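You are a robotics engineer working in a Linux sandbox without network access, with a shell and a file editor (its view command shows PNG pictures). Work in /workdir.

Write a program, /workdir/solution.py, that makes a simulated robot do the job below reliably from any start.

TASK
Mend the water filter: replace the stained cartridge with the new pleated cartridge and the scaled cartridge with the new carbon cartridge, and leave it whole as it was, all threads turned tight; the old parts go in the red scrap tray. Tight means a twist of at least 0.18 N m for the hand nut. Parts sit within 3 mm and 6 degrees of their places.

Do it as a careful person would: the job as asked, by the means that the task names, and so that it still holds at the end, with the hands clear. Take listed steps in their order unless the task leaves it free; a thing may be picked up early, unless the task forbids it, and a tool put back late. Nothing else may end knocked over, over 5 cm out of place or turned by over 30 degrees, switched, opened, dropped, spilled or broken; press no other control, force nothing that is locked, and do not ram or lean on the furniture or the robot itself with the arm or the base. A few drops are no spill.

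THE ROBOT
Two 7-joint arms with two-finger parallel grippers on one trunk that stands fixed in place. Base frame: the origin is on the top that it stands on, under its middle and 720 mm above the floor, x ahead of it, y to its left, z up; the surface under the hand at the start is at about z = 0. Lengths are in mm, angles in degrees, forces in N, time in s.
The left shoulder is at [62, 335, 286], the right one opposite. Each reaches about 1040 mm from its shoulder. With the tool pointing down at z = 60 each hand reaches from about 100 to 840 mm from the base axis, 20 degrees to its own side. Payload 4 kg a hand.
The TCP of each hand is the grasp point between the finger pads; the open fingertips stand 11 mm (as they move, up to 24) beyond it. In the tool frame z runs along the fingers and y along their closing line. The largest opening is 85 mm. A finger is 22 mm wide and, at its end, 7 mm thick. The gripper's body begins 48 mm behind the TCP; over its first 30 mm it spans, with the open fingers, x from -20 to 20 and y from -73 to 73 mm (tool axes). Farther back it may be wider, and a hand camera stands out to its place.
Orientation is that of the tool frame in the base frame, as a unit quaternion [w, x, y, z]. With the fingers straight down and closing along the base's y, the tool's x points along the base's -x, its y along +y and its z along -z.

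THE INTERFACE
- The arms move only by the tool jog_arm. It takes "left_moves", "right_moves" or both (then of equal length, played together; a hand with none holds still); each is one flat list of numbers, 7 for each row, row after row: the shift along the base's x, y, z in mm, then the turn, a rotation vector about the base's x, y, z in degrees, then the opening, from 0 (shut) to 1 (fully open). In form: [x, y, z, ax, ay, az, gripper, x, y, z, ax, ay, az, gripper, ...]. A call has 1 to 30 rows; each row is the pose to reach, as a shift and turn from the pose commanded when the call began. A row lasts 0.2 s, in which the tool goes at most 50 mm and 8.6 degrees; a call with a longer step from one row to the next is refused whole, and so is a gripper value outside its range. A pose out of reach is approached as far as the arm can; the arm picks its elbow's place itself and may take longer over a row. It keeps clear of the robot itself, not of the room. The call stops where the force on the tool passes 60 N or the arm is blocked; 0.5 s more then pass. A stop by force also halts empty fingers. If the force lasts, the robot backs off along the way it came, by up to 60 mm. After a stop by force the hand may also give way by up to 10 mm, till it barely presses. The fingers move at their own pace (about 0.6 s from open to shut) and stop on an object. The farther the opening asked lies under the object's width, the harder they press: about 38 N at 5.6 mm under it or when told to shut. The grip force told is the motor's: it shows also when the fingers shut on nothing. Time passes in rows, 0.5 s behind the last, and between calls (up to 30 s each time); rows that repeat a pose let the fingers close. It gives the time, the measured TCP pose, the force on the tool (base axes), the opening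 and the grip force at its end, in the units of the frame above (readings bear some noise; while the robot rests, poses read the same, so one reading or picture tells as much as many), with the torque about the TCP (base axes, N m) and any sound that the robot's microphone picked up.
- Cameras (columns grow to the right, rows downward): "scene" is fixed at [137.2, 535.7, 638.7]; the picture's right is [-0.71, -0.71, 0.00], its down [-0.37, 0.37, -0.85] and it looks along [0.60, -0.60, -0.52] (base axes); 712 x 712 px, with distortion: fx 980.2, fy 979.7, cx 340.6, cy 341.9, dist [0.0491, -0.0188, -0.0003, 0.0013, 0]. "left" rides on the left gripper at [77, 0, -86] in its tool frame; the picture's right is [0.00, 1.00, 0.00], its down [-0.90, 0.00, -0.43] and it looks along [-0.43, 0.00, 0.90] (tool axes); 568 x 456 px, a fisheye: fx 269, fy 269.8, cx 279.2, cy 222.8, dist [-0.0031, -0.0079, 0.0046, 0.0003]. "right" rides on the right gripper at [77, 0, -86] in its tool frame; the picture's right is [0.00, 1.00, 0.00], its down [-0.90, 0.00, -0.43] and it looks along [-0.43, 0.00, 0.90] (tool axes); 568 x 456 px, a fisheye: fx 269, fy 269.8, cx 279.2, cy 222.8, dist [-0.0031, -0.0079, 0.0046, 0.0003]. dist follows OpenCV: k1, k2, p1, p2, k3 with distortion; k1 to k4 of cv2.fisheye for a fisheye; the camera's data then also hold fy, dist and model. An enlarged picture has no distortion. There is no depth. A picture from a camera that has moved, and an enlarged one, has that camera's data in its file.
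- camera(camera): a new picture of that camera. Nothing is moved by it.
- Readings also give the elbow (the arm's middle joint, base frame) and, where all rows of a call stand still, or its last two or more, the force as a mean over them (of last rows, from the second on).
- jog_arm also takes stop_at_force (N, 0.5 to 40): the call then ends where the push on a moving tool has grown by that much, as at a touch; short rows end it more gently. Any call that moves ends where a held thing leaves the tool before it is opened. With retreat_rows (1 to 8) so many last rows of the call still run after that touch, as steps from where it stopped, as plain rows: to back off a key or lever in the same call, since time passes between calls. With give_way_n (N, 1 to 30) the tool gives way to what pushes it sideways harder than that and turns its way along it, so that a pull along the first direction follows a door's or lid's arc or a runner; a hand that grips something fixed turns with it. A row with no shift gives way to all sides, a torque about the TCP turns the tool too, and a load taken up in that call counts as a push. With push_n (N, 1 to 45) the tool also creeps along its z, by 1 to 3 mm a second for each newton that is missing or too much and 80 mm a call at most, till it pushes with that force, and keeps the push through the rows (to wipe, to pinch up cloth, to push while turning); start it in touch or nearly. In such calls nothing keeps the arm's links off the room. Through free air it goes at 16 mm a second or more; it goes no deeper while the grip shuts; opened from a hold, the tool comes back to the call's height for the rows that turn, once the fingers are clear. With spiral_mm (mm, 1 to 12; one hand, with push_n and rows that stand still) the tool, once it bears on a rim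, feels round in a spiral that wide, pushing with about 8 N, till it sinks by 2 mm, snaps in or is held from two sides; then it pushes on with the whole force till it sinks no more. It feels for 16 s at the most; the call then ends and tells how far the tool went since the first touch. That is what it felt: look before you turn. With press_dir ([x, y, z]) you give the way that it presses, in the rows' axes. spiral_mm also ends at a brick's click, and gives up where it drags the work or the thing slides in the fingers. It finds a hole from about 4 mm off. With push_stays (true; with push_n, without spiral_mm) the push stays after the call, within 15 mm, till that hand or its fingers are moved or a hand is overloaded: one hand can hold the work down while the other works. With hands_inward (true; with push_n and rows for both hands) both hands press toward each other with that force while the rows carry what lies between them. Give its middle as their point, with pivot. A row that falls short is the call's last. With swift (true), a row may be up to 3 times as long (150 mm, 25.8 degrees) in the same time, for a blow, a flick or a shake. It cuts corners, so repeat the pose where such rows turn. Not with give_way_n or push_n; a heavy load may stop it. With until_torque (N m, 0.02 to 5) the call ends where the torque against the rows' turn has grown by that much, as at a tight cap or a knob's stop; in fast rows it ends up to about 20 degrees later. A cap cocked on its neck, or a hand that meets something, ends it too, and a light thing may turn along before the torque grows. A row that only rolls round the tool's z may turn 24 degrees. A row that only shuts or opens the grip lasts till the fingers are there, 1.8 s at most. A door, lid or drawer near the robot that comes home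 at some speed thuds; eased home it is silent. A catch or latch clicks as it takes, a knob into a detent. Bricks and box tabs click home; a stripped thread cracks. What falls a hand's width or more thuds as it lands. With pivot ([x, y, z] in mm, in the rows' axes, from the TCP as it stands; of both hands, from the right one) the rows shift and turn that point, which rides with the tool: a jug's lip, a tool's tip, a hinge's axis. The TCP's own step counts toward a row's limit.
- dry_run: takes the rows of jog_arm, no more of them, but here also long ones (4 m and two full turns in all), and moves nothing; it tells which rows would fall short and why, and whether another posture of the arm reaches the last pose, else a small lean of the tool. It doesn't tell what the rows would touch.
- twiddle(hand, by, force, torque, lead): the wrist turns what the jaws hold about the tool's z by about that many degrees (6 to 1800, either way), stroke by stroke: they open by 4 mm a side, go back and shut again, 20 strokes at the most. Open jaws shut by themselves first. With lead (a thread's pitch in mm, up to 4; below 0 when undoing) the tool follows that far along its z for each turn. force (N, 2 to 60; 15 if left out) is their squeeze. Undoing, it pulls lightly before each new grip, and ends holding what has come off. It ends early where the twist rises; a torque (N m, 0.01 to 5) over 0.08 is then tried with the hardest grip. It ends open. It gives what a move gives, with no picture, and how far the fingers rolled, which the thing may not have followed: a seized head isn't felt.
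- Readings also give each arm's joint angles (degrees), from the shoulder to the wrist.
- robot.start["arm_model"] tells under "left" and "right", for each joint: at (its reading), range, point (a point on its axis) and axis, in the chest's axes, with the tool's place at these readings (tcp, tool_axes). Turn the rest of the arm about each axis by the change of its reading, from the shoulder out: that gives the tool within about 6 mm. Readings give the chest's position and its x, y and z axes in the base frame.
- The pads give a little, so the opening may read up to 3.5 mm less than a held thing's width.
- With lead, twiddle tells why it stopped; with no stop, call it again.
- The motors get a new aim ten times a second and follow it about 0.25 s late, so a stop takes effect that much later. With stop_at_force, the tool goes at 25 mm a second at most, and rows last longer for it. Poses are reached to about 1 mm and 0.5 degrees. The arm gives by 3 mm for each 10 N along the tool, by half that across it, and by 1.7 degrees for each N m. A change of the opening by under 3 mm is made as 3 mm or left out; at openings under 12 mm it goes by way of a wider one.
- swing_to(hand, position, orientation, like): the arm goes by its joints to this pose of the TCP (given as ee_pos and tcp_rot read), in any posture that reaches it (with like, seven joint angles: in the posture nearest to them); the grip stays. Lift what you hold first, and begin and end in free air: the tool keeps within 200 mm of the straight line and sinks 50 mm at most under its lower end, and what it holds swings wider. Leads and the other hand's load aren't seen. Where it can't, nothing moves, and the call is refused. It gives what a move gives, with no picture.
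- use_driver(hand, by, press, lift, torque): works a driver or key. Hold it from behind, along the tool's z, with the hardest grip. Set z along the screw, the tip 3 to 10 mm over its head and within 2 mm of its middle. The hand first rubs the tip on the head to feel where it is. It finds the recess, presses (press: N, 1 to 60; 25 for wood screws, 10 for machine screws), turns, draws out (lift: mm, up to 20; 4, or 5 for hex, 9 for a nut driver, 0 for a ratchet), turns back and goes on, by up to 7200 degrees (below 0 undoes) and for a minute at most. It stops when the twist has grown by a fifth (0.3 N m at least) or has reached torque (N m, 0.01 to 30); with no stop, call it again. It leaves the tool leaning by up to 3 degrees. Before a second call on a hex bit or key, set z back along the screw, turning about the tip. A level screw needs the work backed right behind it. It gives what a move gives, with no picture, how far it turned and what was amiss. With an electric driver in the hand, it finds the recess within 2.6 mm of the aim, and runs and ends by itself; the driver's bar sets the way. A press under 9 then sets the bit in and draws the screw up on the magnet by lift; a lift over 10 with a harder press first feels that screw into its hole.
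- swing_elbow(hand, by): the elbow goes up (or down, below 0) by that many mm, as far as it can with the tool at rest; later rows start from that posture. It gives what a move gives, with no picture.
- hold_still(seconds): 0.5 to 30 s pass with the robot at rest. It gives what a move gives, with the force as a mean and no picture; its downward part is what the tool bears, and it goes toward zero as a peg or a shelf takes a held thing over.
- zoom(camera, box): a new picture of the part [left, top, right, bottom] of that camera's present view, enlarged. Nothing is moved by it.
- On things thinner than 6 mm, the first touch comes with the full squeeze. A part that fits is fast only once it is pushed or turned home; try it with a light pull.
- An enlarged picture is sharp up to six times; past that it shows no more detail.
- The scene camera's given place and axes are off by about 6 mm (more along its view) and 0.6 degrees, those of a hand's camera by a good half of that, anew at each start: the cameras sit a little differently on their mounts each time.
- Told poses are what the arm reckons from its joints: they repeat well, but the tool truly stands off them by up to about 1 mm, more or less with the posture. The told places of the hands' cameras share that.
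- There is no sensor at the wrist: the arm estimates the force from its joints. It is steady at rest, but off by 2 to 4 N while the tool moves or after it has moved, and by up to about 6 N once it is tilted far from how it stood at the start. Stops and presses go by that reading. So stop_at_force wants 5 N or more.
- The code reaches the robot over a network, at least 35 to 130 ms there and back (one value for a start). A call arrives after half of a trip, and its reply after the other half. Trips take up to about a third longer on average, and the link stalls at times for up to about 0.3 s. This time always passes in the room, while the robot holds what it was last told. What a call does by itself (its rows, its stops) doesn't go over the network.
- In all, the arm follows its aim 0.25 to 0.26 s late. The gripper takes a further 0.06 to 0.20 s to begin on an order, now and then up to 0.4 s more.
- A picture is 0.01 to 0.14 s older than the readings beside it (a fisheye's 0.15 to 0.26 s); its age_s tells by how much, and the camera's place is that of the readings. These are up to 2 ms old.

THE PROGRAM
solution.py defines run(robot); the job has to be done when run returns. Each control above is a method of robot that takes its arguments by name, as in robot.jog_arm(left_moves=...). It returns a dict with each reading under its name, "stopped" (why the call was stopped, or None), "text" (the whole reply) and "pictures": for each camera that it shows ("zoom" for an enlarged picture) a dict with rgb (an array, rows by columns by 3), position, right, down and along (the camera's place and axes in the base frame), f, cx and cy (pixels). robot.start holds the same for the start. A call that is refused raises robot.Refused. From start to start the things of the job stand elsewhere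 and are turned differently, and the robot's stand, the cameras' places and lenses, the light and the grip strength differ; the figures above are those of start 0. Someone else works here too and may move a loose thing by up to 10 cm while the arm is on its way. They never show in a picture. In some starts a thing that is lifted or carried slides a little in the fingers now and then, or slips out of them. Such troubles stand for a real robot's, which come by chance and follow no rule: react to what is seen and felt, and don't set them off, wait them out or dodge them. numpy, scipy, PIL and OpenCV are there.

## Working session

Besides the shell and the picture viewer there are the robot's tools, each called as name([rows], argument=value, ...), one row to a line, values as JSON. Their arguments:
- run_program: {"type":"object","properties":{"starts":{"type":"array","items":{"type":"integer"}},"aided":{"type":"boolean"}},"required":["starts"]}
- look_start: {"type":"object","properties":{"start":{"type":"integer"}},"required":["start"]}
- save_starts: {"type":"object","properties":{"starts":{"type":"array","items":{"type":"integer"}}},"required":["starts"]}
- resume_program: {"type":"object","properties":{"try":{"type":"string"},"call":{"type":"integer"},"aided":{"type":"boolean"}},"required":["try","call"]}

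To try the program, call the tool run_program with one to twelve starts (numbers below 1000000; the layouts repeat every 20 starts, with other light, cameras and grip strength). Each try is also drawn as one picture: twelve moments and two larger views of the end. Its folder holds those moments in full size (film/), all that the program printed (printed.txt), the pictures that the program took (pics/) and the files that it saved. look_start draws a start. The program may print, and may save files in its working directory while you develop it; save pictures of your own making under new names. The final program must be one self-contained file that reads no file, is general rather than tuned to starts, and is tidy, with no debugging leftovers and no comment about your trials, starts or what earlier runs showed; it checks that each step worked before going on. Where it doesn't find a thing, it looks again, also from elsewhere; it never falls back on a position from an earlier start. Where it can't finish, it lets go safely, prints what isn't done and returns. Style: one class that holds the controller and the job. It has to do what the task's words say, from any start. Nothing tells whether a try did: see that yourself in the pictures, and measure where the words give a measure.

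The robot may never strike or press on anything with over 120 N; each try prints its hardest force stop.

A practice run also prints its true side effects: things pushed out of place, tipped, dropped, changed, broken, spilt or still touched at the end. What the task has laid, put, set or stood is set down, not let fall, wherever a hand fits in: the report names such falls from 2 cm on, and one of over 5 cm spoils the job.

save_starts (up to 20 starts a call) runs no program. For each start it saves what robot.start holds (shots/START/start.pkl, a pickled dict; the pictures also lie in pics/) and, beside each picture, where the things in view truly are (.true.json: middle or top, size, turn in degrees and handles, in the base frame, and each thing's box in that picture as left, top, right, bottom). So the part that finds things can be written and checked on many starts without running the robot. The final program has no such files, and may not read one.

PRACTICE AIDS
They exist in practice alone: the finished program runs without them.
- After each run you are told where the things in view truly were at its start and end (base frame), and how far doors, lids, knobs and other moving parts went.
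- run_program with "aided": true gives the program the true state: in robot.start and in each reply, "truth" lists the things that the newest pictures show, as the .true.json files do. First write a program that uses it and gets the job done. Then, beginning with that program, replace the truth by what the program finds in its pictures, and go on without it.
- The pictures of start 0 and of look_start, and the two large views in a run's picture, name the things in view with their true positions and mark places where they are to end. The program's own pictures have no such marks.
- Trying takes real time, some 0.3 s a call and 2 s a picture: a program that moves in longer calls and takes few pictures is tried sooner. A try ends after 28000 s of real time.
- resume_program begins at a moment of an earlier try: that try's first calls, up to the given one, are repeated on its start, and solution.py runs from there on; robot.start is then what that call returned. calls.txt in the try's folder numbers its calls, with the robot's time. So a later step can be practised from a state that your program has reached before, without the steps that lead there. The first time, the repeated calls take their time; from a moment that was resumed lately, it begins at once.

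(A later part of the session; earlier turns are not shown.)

run_program(starts=[100,101,102,103,104,105,106,107,108,109,110,111], aided=false)

```text
start 100: the program ran to its end; ended at 1129 s after 470 calls; force stops 0; side effects: none; picture: runs/030_start100/film.png
truly, at the start (base frame, mm): new pleated cartridge middle [500.0, 25.0, 32.0], turned -177.0 degrees; new carbon cartridge middle [431.0, 6.0, 32.0], turned 45.0 degrees; filter bowl middle [640.0, 15.0, 85.0], turned -180.0 degrees; sealing collar middle [640.0, 15.0, 142.0], turned 180.0 degrees; hand nut middle [640.0, 15.0, 160.0], turned -180.0 degrees; stained cartridge middle [640.0, 15.0, 62.0], turned -180.0 degrees; scaled cartridge middle [640.0, 15.0, 109.0], turned -180.0 degrees; red scrap tray top [830.0, 15.0, 12.0], turned -180.0 degrees
truly, at the end (base frame, mm): new pleated cartridge middle [642.0, 14.0, 62.0], turned 172.0 degrees; new carbon cartridge middle [642.0, 14.0, 109.0], turned 26.0 degrees; filter bowl middle [641.0, 14.0, 84.0], turned 165.0 degrees; sealing collar middle [642.0, 14.0, 142.0], turned 118.0 degrees; hand nut middle [641.0, 15.0, 160.0], turned 95.0 degrees; stained cartridge middle [802.0, 14.0, 36.0], turned -128.0 degrees; scaled cartridge middle [861.0, 14.0, 36.0], turned 157.0 degrees; red scrap tray top [830.0, 15.0, 12.0], turned 180.0 degrees; water filter foot middle [641.0, 15.0, 90.0], turned 179.0 degrees; red scrap tray middle [830.0, 15.0, 23.0], turned 180.0 degrees; blue work board middle [640.0, -35.0, 4.0], turned 180.0 degrees
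The hand nut bears a twist of 0.62 N m.
The filter is mended.

start 101: the program ran to its end; ended at 1150 s after 501 calls; force stops 0; side effects: none; picture: runs/030_start101/film.png
truly, at the start (base frame, mm): new pleated cartridge middle [502.0, -4.0, 32.0], turned -5.0 degrees; new carbon cartridge middle [402.0, -26.0, 32.0], turned -124.0 degrees; filter bowl middle [640.0, 15.0, 85.0], turned -180.0 degrees; sealing collar middle [640.0, 15.0, 142.0], turned 180.0 degrees; hand nut middle [640.0, 15.0, 160.0], turned -180.0 degrees; stained cartridge middle [640.0, 15.0, 62.0], turned -180.0 degrees; scaled cartridge middle [640.0, 15.0, 109.0], turned 180.0 degrees; red scrap tray top [830.0, 15.0, 12.0], turned -180.0 degrees; water filter foot middle [640.0, 15.0, 90.0], turned -180.0 degrees; blue work board middle [640.0, -35.0, 4.0], turned -180.0 degrees
truly, at the end (base frame, mm): new pleated cartridge middle [641.0, 15.0, 62.0], turned 15.0 degrees; new carbon cartridge middle [640.0, 15.0, 109.0], turned -125.0 degrees; filter bowl middle [641.0, 15.0, 84.0], turned 162.0 degrees; sealing collar middle [641.0, 15.0, 142.0], turned 177.0 degrees; hand nut middle [640.0, 15.0, 160.0], turned 110.0 degrees; stained cartridge middle [800.0, 17.0, 36.0], turned -129.0 degrees; scaled cartridge middle [862.0, 12.0, 36.0], turned 158.0 degrees; red scrap tray top [830.0, 15.0, 12.0], turned -180.0 degrees; water filter foot middle [640.0, 15.0, 90.0], turned 177.0 degrees; red scrap tray middle [830.0, 15.0, 23.0], turned -180.0 degrees; blue work board middle [640.0, -35.0, 4.0], turned 180.0 degrees
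Trying again: the sealing collar is not where it was.
The hand nut bears a twist of 0.52 N m.
The filter is mended.

start 102: the program ran to its end; ended at 1139 s after 469 calls; force stops 0; side effects: none; picture: runs/030_start102/film.png
truly, at the start (base frame, mm): new pleated cartridge middle [401.0, -42.0, 32.0], turned 95.0 degrees; new carbon cartridge middle [337.0, -24.0, 32.0], turned -149.0 degrees; filter bowl middle [640.0, 15.0, 85.0], turned -180.0 degrees; sealing collar middle [640.0, 15.0, 142.0], turned 180.0 degrees; hand nut middle [640.0, 15.0, 160.0], turned -180.0 degrees; stained cartridge middle [640.0, 15.0, 62.0], turned -180.0 degrees; scaled cartridge middle [640.0, 15.0, 109.0], turned 180.0 degrees; red scrap tray top [830.0, 15.0, 12.0], turned -180.0 degrees; water filter leaflet middle [640.0, -327.0, 133.0], turned 180.0 degrees; blue work board middle [640.0, -35.0, 4.0], turned -180.0 degrees; water filter foot middle [640.0, 15.0, 90.0], turned -180.0 degrees
truly, at the end (base frame, mm): new pleated cartridge middle [640.0, 15.0, 62.0], turned 158.0 degrees; new carbon cartridge middle [640.0, 16.0, 109.0], turned -156.0 degrees; filter bowl middle [639.0, 15.0, 84.0], turned 178.0 degrees; sealing collar middle [639.0, 15.0, 142.0], turned 178.0 degrees; hand nut middle [640.0, 15.0, 160.0], turned 141.0 degrees; stained cartridge middle [801.0, 16.0, 36.0], turned -129.0 degrees; scaled cartridge middle [871.0, 15.0, 36.0], turned 159.0 degrees; red scrap tray top [831.0, 15.0, 12.0], turned 180.0 degrees; water filter foot middle [640.0, 15.0, 90.0], turned 179.0 degrees; red scrap tray middle [831.0, 15.0, 23.0], turned 180.0 degrees; blue work board middle [640.0, -35.0, 4.0], turned 180.0 degrees
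The hand nut bears a twist of 0.55 N m.
The filter is mended.

start 103: the program ran to its end; ended at 1152 s after 482 calls; force stops 0; side effects: none; picture: runs/030_start103/film.png
truly, at the start (base frame, mm): new pleated cartridge middle [356.0, -196.0, 32.0], turned 39.0 degrees; new carbon cartridge middle [280.0, -130.0, 32.0], turned 63.0 degrees; filter bowl middle [285.0, 40.0, 85.0], turned -90.0 degrees; sealing collar middle [285.0, 40.0, 142.0], turned -90.0 degrees; hand nut middle [285.0, 40.0, 160.0], turned -90.0 degrees; stained cartridge middle [285.0, 40.0, 62.0], turned -90.0 degrees; scaled cartridge middle [285.0, 40.0, 109.0], turned -90.0 degrees; red scrap tray top [285.0, 230.0, 12.0], turned -90.0 degrees; red scrap tray middle [285.0, 230.0, 23.0], turned -90.0 degrees; water filter leaflet middle [635.0, 56.0, 133.0], turned -90.0 degrees; water filter foot middle [285.0, 40.0, 90.0], turned -90.0 degrees; blue work board middle [335.0, 40.0, 4.0], turned -90.0 degrees
truly, at the end (base frame, mm): new pleated cartridge middle [286.0, 40.0, 62.0], turned 31.0 degrees; new carbon cartridge middle [285.0, 41.0, 109.0], turned 75.0 degrees; filter bowl middle [286.0, 41.0, 84.0], turned -92.0 degrees; sealing collar middle [286.0, 41.0, 142.0], turned -91.0 degrees; hand nut middle [286.0, 40.0, 160.0], turned -128.0 degrees; stained cartridge middle [286.0, 203.0, 36.0], turned -82.0 degrees; scaled cartridge middle [284.0, 259.0, 36.0], turned -86.0 degrees; red scrap tray top [285.0, 230.0, 12.0], turned -90.0 degrees; red scrap tray middle [285.0, 230.0, 23.0], turned -90.0 degrees; water filter foot middle [286.0, 40.0, 90.0], turned -91.0 degrees; blue work board middle [335.0, 40.0, 4.0], turned -90.0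 degrees; purple towel middle [259.0, 590.0, 13.0], its own corners [[326.0, 419.0, 7.0], [392.0, 682.0, 3.0], [161.0, 758.0, 5.0], [125.0, 502.0, 3.0]], 53% lying open
The hand nut bears a twist of 0.32 N m.
The filter is mended.

start 104: the program ran to its end; ended at 1152 s after 479 calls; force stops 0; side effects: none; picture: runs/030_start104/film.png
truly, at the start (base frame, mm): new pleated cartridge middle [354.0, -46.0, 32.0], turned 103.0 degrees; new carbon cartridge middle [420.0, 25.0, 32.0], turned 177.0 degrees; filter bowl middle [640.0, 15.0, 85.0], turned 180.0 degrees; sealing collar middle [640.0, 15.0, 142.0], turned 180.0 degrees; hand nut middle [640.0, 15.0, 160.0], turned -180.0 degrees; stained cartridge middle [640.0, 15.0, 62.0], turned -180.0 degrees; scaled cartridge middle [640.0, 15.0, 109.0], turned -180.0 degrees; red scrap tray top [830.0, 15.0, 12.0], turned -180.0 degrees
truly, at the end (base frame, mm): new pleated cartridge middle [640.0, 15.0, 62.0], turned 170.0 degrees; new carbon cartridge middle [639.0, 14.0, 109.0], turned 158.0 degrees; filter bowl middle [639.0, 15.0, 84.0], turned 178.0 degrees; sealing collar middle [639.0, 15.0, 142.0], turned 123.0 degrees; hand nut middle [639.0, 15.0, 160.0], turned 94.0 degrees; stained cartridge middle [802.0, 16.0, 36.0], turned -129.0 degrees; scaled cartridge middle [862.0, 12.0, 36.0], turned 157.0 degrees; red scrap tray top [830.0, 15.0, 12.0], turned 180.0 degrees; water filter foot middle [639.0, 15.0, 90.0], turned 179.0 degrees; red scrap tray middle [830.0, 15.0, 23.0], turned 180.0 degrees; blue work board middle [640.0, -35.0, 4.0], turned -180.0 degrees
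Trying again: the scaled cartridge has slipped out of the fingers.
The hand nut bears a twist of 0.52 N m.
The filter is mended.

start 105: the program ran to its end; ended at 1259 s after 532 calls; force stops 0; side effects: none; picture: runs/030_start105/film.png
truly, at the start (base frame, mm): new pleated cartridge middle [293.0, -90.0, 32.0], turned -37.0 degrees; new carbon cartridge middle [276.0, -264.0, 32.0], turned -117.0 degrees; filter bowl middle [285.0, 40.0, 85.0], turned -90.0 degrees; sealing collar middle [285.0, 40.0, 142.0], turned -90.0 degrees; hand nut middle [285.0, 40.0, 160.0], turned -90.0 degrees; stained cartridge middle [285.0, 40.0, 62.0], turned -90.0 degrees; scaled cartridge middle [285.0, 40.0, 109.0], turned -90.0 degrees; red scrap tray top [285.0, 230.0, 12.0], turned -90.0 degrees; water filter leaflet middle [635.0, 60.0, 133.0], turned -89.0 degrees; red scrap tray middle [285.0, 230.0, 23.0], turned -90.0 degrees; water filter foot middle [285.0, 40.0, 90.0], turned -90.0 degrees; blue work board middle [335.0, 40.0, 4.0], turned -90.0 degrees
truly, at the end (base frame, mm): new pleated cartridge middle [284.0, 39.0, 62.0], turned -14.0 degrees; new carbon cartridge middle [285.0, 39.0, 109.0], turned -115.0 degrees; filter bowl middle [285.0, 39.0, 84.0], turned -92.0 degrees; sealing collar middle [284.0, 40.0, 142.0], turned -82.0 degrees; hand nut middle [285.0, 39.0, 160.0], turned -141.0 degrees; stained cartridge middle [287.0, 203.0, 36.0], turned -83.0 degrees; scaled cartridge middle [284.0, 259.0, 36.0], turned -85.0 degrees; red scrap tray top [285.0, 230.0, 12.0], turned -90.0 degrees; red scrap tray middle [285.0, 230.0, 23.0], turned -90.0 degrees; water filter foot middle [285.0, 39.0, 90.0], turned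 -91.0 degrees; blue work board middle [335.0, 40.0, 4.0], turned -90.0 degrees; purple towel middle [259.0, 590.0, 13.0], its own corners [[326.0, 419.0, 7.0], [392.0, 683.0, 3.0], [161.0, 758.0, 5.0], [125.0, 502.0, 3.0]], 53% lying open
Trying again: the filter bowl has slipped out of the fingers.
Trying again: the fingers did not close on the sealing collar.
Trying again: the hand nut has slipped out of the fingers.
The hand nut bears a twist of 0.47 N m.
The filter is mended.

start 106: the program ran to its end; ended at 1113 s after 463 calls; force stops 0; side effects: none; picture: runs/030_start106/film.png
truly, at the start (base frame, mm): new pleated cartridge middle [500.0, 25.0, 32.0], turned -177.0 degrees; new carbon cartridge middle [403.0, -20.0, 32.0], turned 164.0 degrees; filter bowl middle [640.0, 15.0, 85.0], turned -180.0 degrees; sealing collar middle [640.0, 15.0, 142.0], turned 180.0 degrees; hand nut middle [640.0, 15.0, 160.0], turned -180.0 degrees; stained cartridge middle [640.0, 15.0, 62.0], turned -180.0 degrees; scaled cartridge middle [640.0, 15.0, 109.0], turned -180.0 degrees; red scrap tray top [830.0, 15.0, 12.0], turned -180.0 degrees; water filter leaflet middle [640.0, -327.0, 133.0], turned 180.0 degrees; water filter foot middle [640.0, 15.0, 90.0], turned -180.0 degrees
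truly, at the end (base frame, mm): new pleated cartridge middle [641.0, 14.0, 62.0], turned 173.0 degrees; new carbon cartridge middle [642.0, 14.0, 109.0], turned 151.0 degrees; filter bowl middle [642.0, 14.0, 84.0], turned 164.0 degrees; sealing collar middle [642.0, 14.0, 142.0], turned 164.0 degrees; hand nut middle [641.0, 15.0, 160.0], turned 60.0 degrees; stained cartridge middle [801.0, 15.0, 36.0], turned -130.0 degrees; scaled cartridge middle [861.0, 20.0, 36.0], turned 157.0 degrees; red scrap tray top [830.0, 15.0, 12.0], turned 180.0 degrees; water filter foot middle [641.0, 15.0, 90.0], turned 179.0 degrees; red scrap tray middle [830.0, 15.0, 23.0], turned 180.0 degrees; blue work board middle [640.0, -35.0, 4.0], turned 180.0 degrees
The hand nut bears a twist of 0.27 N m.
The filter is mended.

start 107: the program ran to its end; ended at 1109 s after 461 calls; force stops 0; side effects: none; picture: runs/030_start107/film.png
truly, at the start (base frame, mm): new pleated cartridge middle [500.0, 25.0, 32.0], turned -177.0 degrees; new carbon cartridge middle [411.0, -17.0, 32.0], turned 11.0 degrees; filter bowl middle [640.0, 15.0, 85.0], turned -180.0 degrees; sealing collar middle [640.0, 15.0, 142.0], turned 180.0 degrees; hand nut middle [640.0, 15.0, 160.0], turned -180.0 degrees; stained cartridge middle [640.0, 15.0, 62.0], turned -180.0 degrees; scaled cartridge middle [640.0, 15.0, 109.0], turned -180.0 degrees; red scrap tray top [830.0, 15.0, 12.0], turned -180.0 degrees
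truly, at the end (base frame, mm): new pleated cartridge middle [641.0, 15.0, 62.0], turned -141.0 degrees; new carbon cartridge middle [640.0, 15.0, 109.0], turned -3.0 degrees; filter bowl middle [640.0, 16.0, 84.0], turned 166.0 degrees; sealing collar middle [640.0, 16.0, 142.0], turned 120.0 degrees; hand nut middle [640.0, 15.0, 160.0], turned 137.0 degrees; stained cartridge middle [801.0, 16.0, 35.0], turned -130.0 degrees; scaled cartridge middle [857.0, 12.0, 35.0], turned 157.0 degrees; red scrap tray top [830.0, 15.0, 12.0], turned -180.0 degrees; water filter foot middle [640.0, 15.0, 90.0], turned 179.0 degrees; red scrap tray middle [830.0, 15.0, 23.0], turned -180.0 degrees; blue work board middle [640.0, -35.0, 4.0], turned 180.0 degrees
The hand nut bears a twist of 0.46 N m.
The filter is mended.

start 108: the program ran to its end; ended at 1134 s after 482 calls; force stops 0; side effects: none; picture: runs/030_start108/film.png
truly, at the start (base frame, mm): new pleated cartridge middle [499.0, 9.0, 32.0], turned 162.0 degrees; new carbon cartridge middle [419.0, -33.0, 32.0], turned 22.0 degrees; filter bowl middle [640.0, 15.0, 85.0], turned -180.0 degrees; sealing collar middle [640.0, 15.0, 142.0], turned 180.0 degrees; hand nut middle [640.0, 15.0, 160.0], turned -180.0 degrees; stained cartridge middle [640.0, 15.0, 62.0], turned -180.0 degrees; scaled cartridge middle [640.0, 15.0, 109.0], turned 180.0 degrees; red scrap tray top [830.0, 15.0, 12.0], turned -180.0 degrees; water filter leaflet middle [640.0, -327.0, 133.0], turned 180.0 degrees
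truly, at the end (base frame, mm): new pleated cartridge middle [641.0, 14.0, 62.0], turned 155.0 degrees; new carbon cartridge middle [642.0, 15.0, 109.0], turned 15.0 degrees; filter bowl middle [641.0, 15.0, 84.0], turned 166.0 degrees; sealing collar middle [641.0, 14.0, 142.0], turned -149.0 degrees; hand nut middle [641.0, 15.0, 160.0], turned 94.0 degrees; stained cartridge middle [803.0, 14.0, 35.0], turned -129.0 degrees; scaled cartridge middle [857.0, 13.0, 35.0], turned 157.0 degrees; red scrap tray top [830.0, 15.0, 12.0], turned -180.0 degrees; water filter foot middle [641.0, 15.0, 90.0], turned 180.0 degrees; red scrap tray middle [830.0, 15.0, 23.0], turned -180.0 degrees; blue work board middle [640.0, -35.0, 4.0], turned 180.0 degrees
Trying again: the new carbon cartridge is not where it was.
The hand nut bears a twist of 0.51 N m.
The filter is mended.

start 109: the program ran to its end; ended at 1187 s after 499 calls; force stops 0; side effects: none; picture: runs/030_start109/film.png
truly, at the start (base frame, mm): new pleated cartridge middle [309.0, -113.0, 32.0], turned -47.0 degrees; new carbon cartridge middle [298.0, -216.0, 32.0], turned 161.0 degrees; filter bowl middle [285.0, 40.0, 85.0], turned -90.0 degrees; sealing collar middle [285.0, 40.0, 142.0], turned -90.0 degrees; hand nut middle [285.0, 40.0, 160.0], turned -90.0 degrees; stained cartridge middle [285.0, 40.0, 62.0], turned -90.0 degrees; scaled cartridge middle [285.0, 40.0, 109.0], turned -90.0 degrees; red scrap tray top [285.0, 230.0, 12.0], turned -90.0 degrees; water filter foot middle [285.0, 40.0, 90.0], turned -90.0 degrees; blue work board middle [335.0, 40.0, 4.0], turned -90.0 degrees; red scrap tray middle [285.0, 230.0, 23.0], turned -90.0 degrees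; water filter leaflet middle [627.0, 40.0, 133.0], turned -90.0 degrees
truly, at the end (base frame, mm): new pleated cartridge middle [285.0, 41.0, 62.0], turned -39.0 degrees; new carbon cartridge middle [285.0, 41.0, 109.0], turned 145.0 degrees; filter bowl middle [286.0, 41.0, 84.0], turned -92.0 degrees; sealing collar middle [286.0, 41.0, 142.0], turned -93.0 degrees; hand nut middle [286.0, 40.0, 160.0], turned -139.0 degrees; stained cartridge middle [287.0, 203.0, 35.0], turned -82.0 degrees; scaled cartridge middle [290.0, 260.0, 35.0], turned -85.0 degrees; red scrap tray top [285.0, 230.0, 12.0], turned -90.0 degrees; red scrap tray middle [285.0, 230.0, 23.0], turned -90.0 degrees; water filter foot middle [286.0, 40.0, 90.0], turned -90.0 degrees; blue work board middle [335.0, 40.0, 4.0], turned -90.0 degrees; purple towel middle [259.0, 590.0, 13.0], its own corners [[326.0, 419.0, 7.0], [392.0, 682.0, 3.0], [161.0, 758.0, 5.0], [125.0, 502.0, 3.0]], 53% lying open
Trying again: the filter bowl has slipped out of the fingers.
The hand nut bears a twist of 0.63 N m.
The filter is mended.

start 110: the program ran to its end; ended at 1144 s after 484 calls; force stops 0; side effects: none; picture: runs/030_start110/film.png
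truly, at the start (base frame, mm): new pleated cartridge middle [271.0, -235.0, 32.0], turned 83.0 degrees; new carbon cartridge middle [354.0, -183.0, 32.0], turned 105.0 degrees; filter bowl middle [285.0, 40.0, 85.0], turned -90.0 degrees; sealing collar middle [285.0, 40.0, 142.0], turned -90.0 degrees; hand nut middle [285.0, 40.0, 160.0], turned -90.0 degrees; stained cartridge middle [285.0, 40.0, 62.0], turned -90.0 degrees; scaled cartridge middle [285.0, 40.0, 109.0], turned -90.0 degrees; red scrap tray top [285.0, 230.0, 12.0], turned -90.0 degrees; water filter leaflet middle [627.0, 40.0, 133.0], turned -90.0 degrees; water filter foot middle [285.0, 40.0, 90.0], turned -90.0 degrees; blue work board middle [335.0, 40.0, 4.0], turned -90.0 degrees; red scrap tray middle [285.0, 230.0, 23.0], turned -90.0 degrees
truly, at the end (base frame, mm): new pleated cartridge middle [285.0, 40.0, 62.0], turned 84.0 degrees; new carbon cartridge middle [285.0, 40.0, 109.0], turned 82.0 degrees; filter bowl middle [284.0, 40.0, 84.0], turned -90.0 degrees; sealing collar middle [285.0, 39.0, 142.0], turned -63.0 degrees; hand nut middle [285.0, 40.0, 160.0], turned -142.0 degrees; stained cartridge middle [286.0, 201.0, 36.0], turned -83.0 degrees; scaled cartridge middle [283.0, 263.0, 36.0], turned -85.0 degrees; red scrap tray top [285.0, 230.0, 12.0], turned -90.0 degrees; red scrap tray middle [285.0, 230.0, 23.0], turned -90.0 degrees; water filter foot middle [285.0, 40.0, 90.0], turned -90.0 degrees; blue work board middle [335.0, 40.0, 4.0], turned -90.0 degrees; purple towel middle [259.0, 590.0, 13.0], its own corners [[326.0, 419.0, 7.0], [392.0, 683.0, 3.0], [161.0, 758.0, 5.0], [125.0, 502.0, 3.0]], 53% lying open
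The hand nut bears a twist of 0.35 N m.
The filter is mended.

start 111: the program ran to its end; ended at 1100 s after 464 calls; force stops 0; side effects: none; picture: runs/030_start111/film.png
truly, at the start (base frame, mm): new pleated cartridge middle [486.0, -6.0, 32.0], turned -99.0 degrees; new carbon cartridge middle [398.0, -30.0, 32.0], turned 57.0 degrees; filter bowl middle [640.0, 15.0, 85.0], turned -180.0 degrees; sealing collar middle [640.0, 15.0, 142.0], turned 180.0 degrees; hand nut middle [640.0, 15.0, 160.0], turned -180.0 degrees; stained cartridge middle [640.0, 15.0, 62.0], turned -180.0 degrees; scaled cartridge middle [640.0, 15.0, 109.0], turned 180.0 degrees; red scrap tray top [830.0, 15.0, 12.0], turned -180.0 degrees; water filter leaflet middle [624.0, -329.0, 133.0], turned 180.0 degrees; blue work board middle [640.0, -35.0, 4.0], turned -180.0 degrees
truly, at the end (base frame, mm): new pleated cartridge middle [641.0, 15.0, 62.0], turned -105.0 degrees; new carbon cartridge middle [640.0, 16.0, 109.0], turned 59.0 degrees; filter bowl middle [640.0, 15.0, 84.0], turned 164.0 degrees; sealing collar middle [639.0, 16.0, 142.0], turned 178.0 degrees; hand nut middle [640.0, 15.0, 160.0], turned 123.0 degrees; stained cartridge middle [800.0, 15.0, 36.0], turned -133.0 degrees; scaled cartridge middle [859.0, 18.0, 36.0], turned 157.0 degrees; red scrap tray top [830.0, 15.0, 12.0], turned 180.0 degrees; water filter foot middle [640.0, 15.0, 90.0], turned 179.0 degrees; red scrap tray middle [830.0, 15.0, 23.0], turned 180.0 degrees; blue work board middle [640.0, -35.0, 4.0], turned 180.0 degrees
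The hand nut bears a twist of 0.56 N m.
The filter is mended.
```

```bash
cd /workdir && cmp dev/main.py solution.py && echo same && ls runs | tail -14 && ls runs/030_start105 && for d in runs/030_start1*; do echo "== $d"; cat $d/printed.txt; done; tail -25 runs/030_start106/calls.txt | cut -c1-260
```

```text
same
029_start79
029_start80
030_start100
030_start101
030_start102
030_start103
030_start104
030_start105
030_start106
030_start107
030_start108
030_start109
030_start110
030_start111
calls.txt
film
film.png
pics
printed.txt
solution.py
== runs/030_start100
The hand nut bears a twist of 0.62 N m.
The filter is mended.
== runs/030_start101
Trying again: the sealing collar is not where it was.
The hand nut bears a twist of 0.52 N m.
The filter is mended.
== runs/030_start102
The hand nut bears a twist of 0.55 N m.
The filter is mended.
== runs/030_start103
The hand nut bears a twist of 0.32 N m.
The filter is mended.
== runs/030_start104
Trying again: the scaled cartridge has slipped out of the fingers.
The hand nut bears a twist of 0.52 N m.
The filter is mended.
== runs/030_start105
Trying again: the filter bowl has slipped out of the fingers.
Trying again: the fingers did not close on the sealing collar.
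Trying again: the hand nut has slipped out of the fingers.
The hand nut bears a twist of 0.47 N m.
The filter is mended.
== runs/030_start106
The hand nut bears a twist of 0.27 N m.
The filter is mended.
== runs/030_start107
The hand nut bears a twist of 0.46 N m.
The filter is mended.
== runs/030_start108
Trying again: the new carbon cartridge is not where it was.
The hand nut bears a twist of 0.51 N m.
The filter is mended.
== runs/030_start109
Trying again: the filter bowl has slipped out of the fingers.
The hand nut bears a twist of 0.63 N m.
The filter is mended.
== runs/030_start110
The hand nut bears a twist of 0.35 N m.
The filter is mended.
== runs/030_start111
The hand nut bears a twist of 0.56 N m.
The filter is mended.
439 1085.6 s jog_arm
440 1086.6 s jog_arm
441 1087.5 s jog_arm
442 1088.7 s jog_arm
443 1090.0 s jog_arm
444 1091.6 s jog_arm
445 1092.6 s jog_arm
446 1093.8 s jog_arm
447 1094.7 s jog_arm
448 1095.9 s jog_arm
449 1097.3 s jog_arm
450 1099.9 s jog_arm
451 1100.8 s jog_arm
452 1102.5 s jog_arm
453 1103.9 s jog_arm
454 1105.1 s jog_arm
455 1106.3 s jog_arm
456 1109.1 s swing_to
457 1109.2 s zoom
458 1110.1 s swing_to
459 1110.2 s zoom
460 1111.7 s swing_to
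461 1111.8 s zoom
462 1112.7 s swing_to
463 1112.7 s zoom
```

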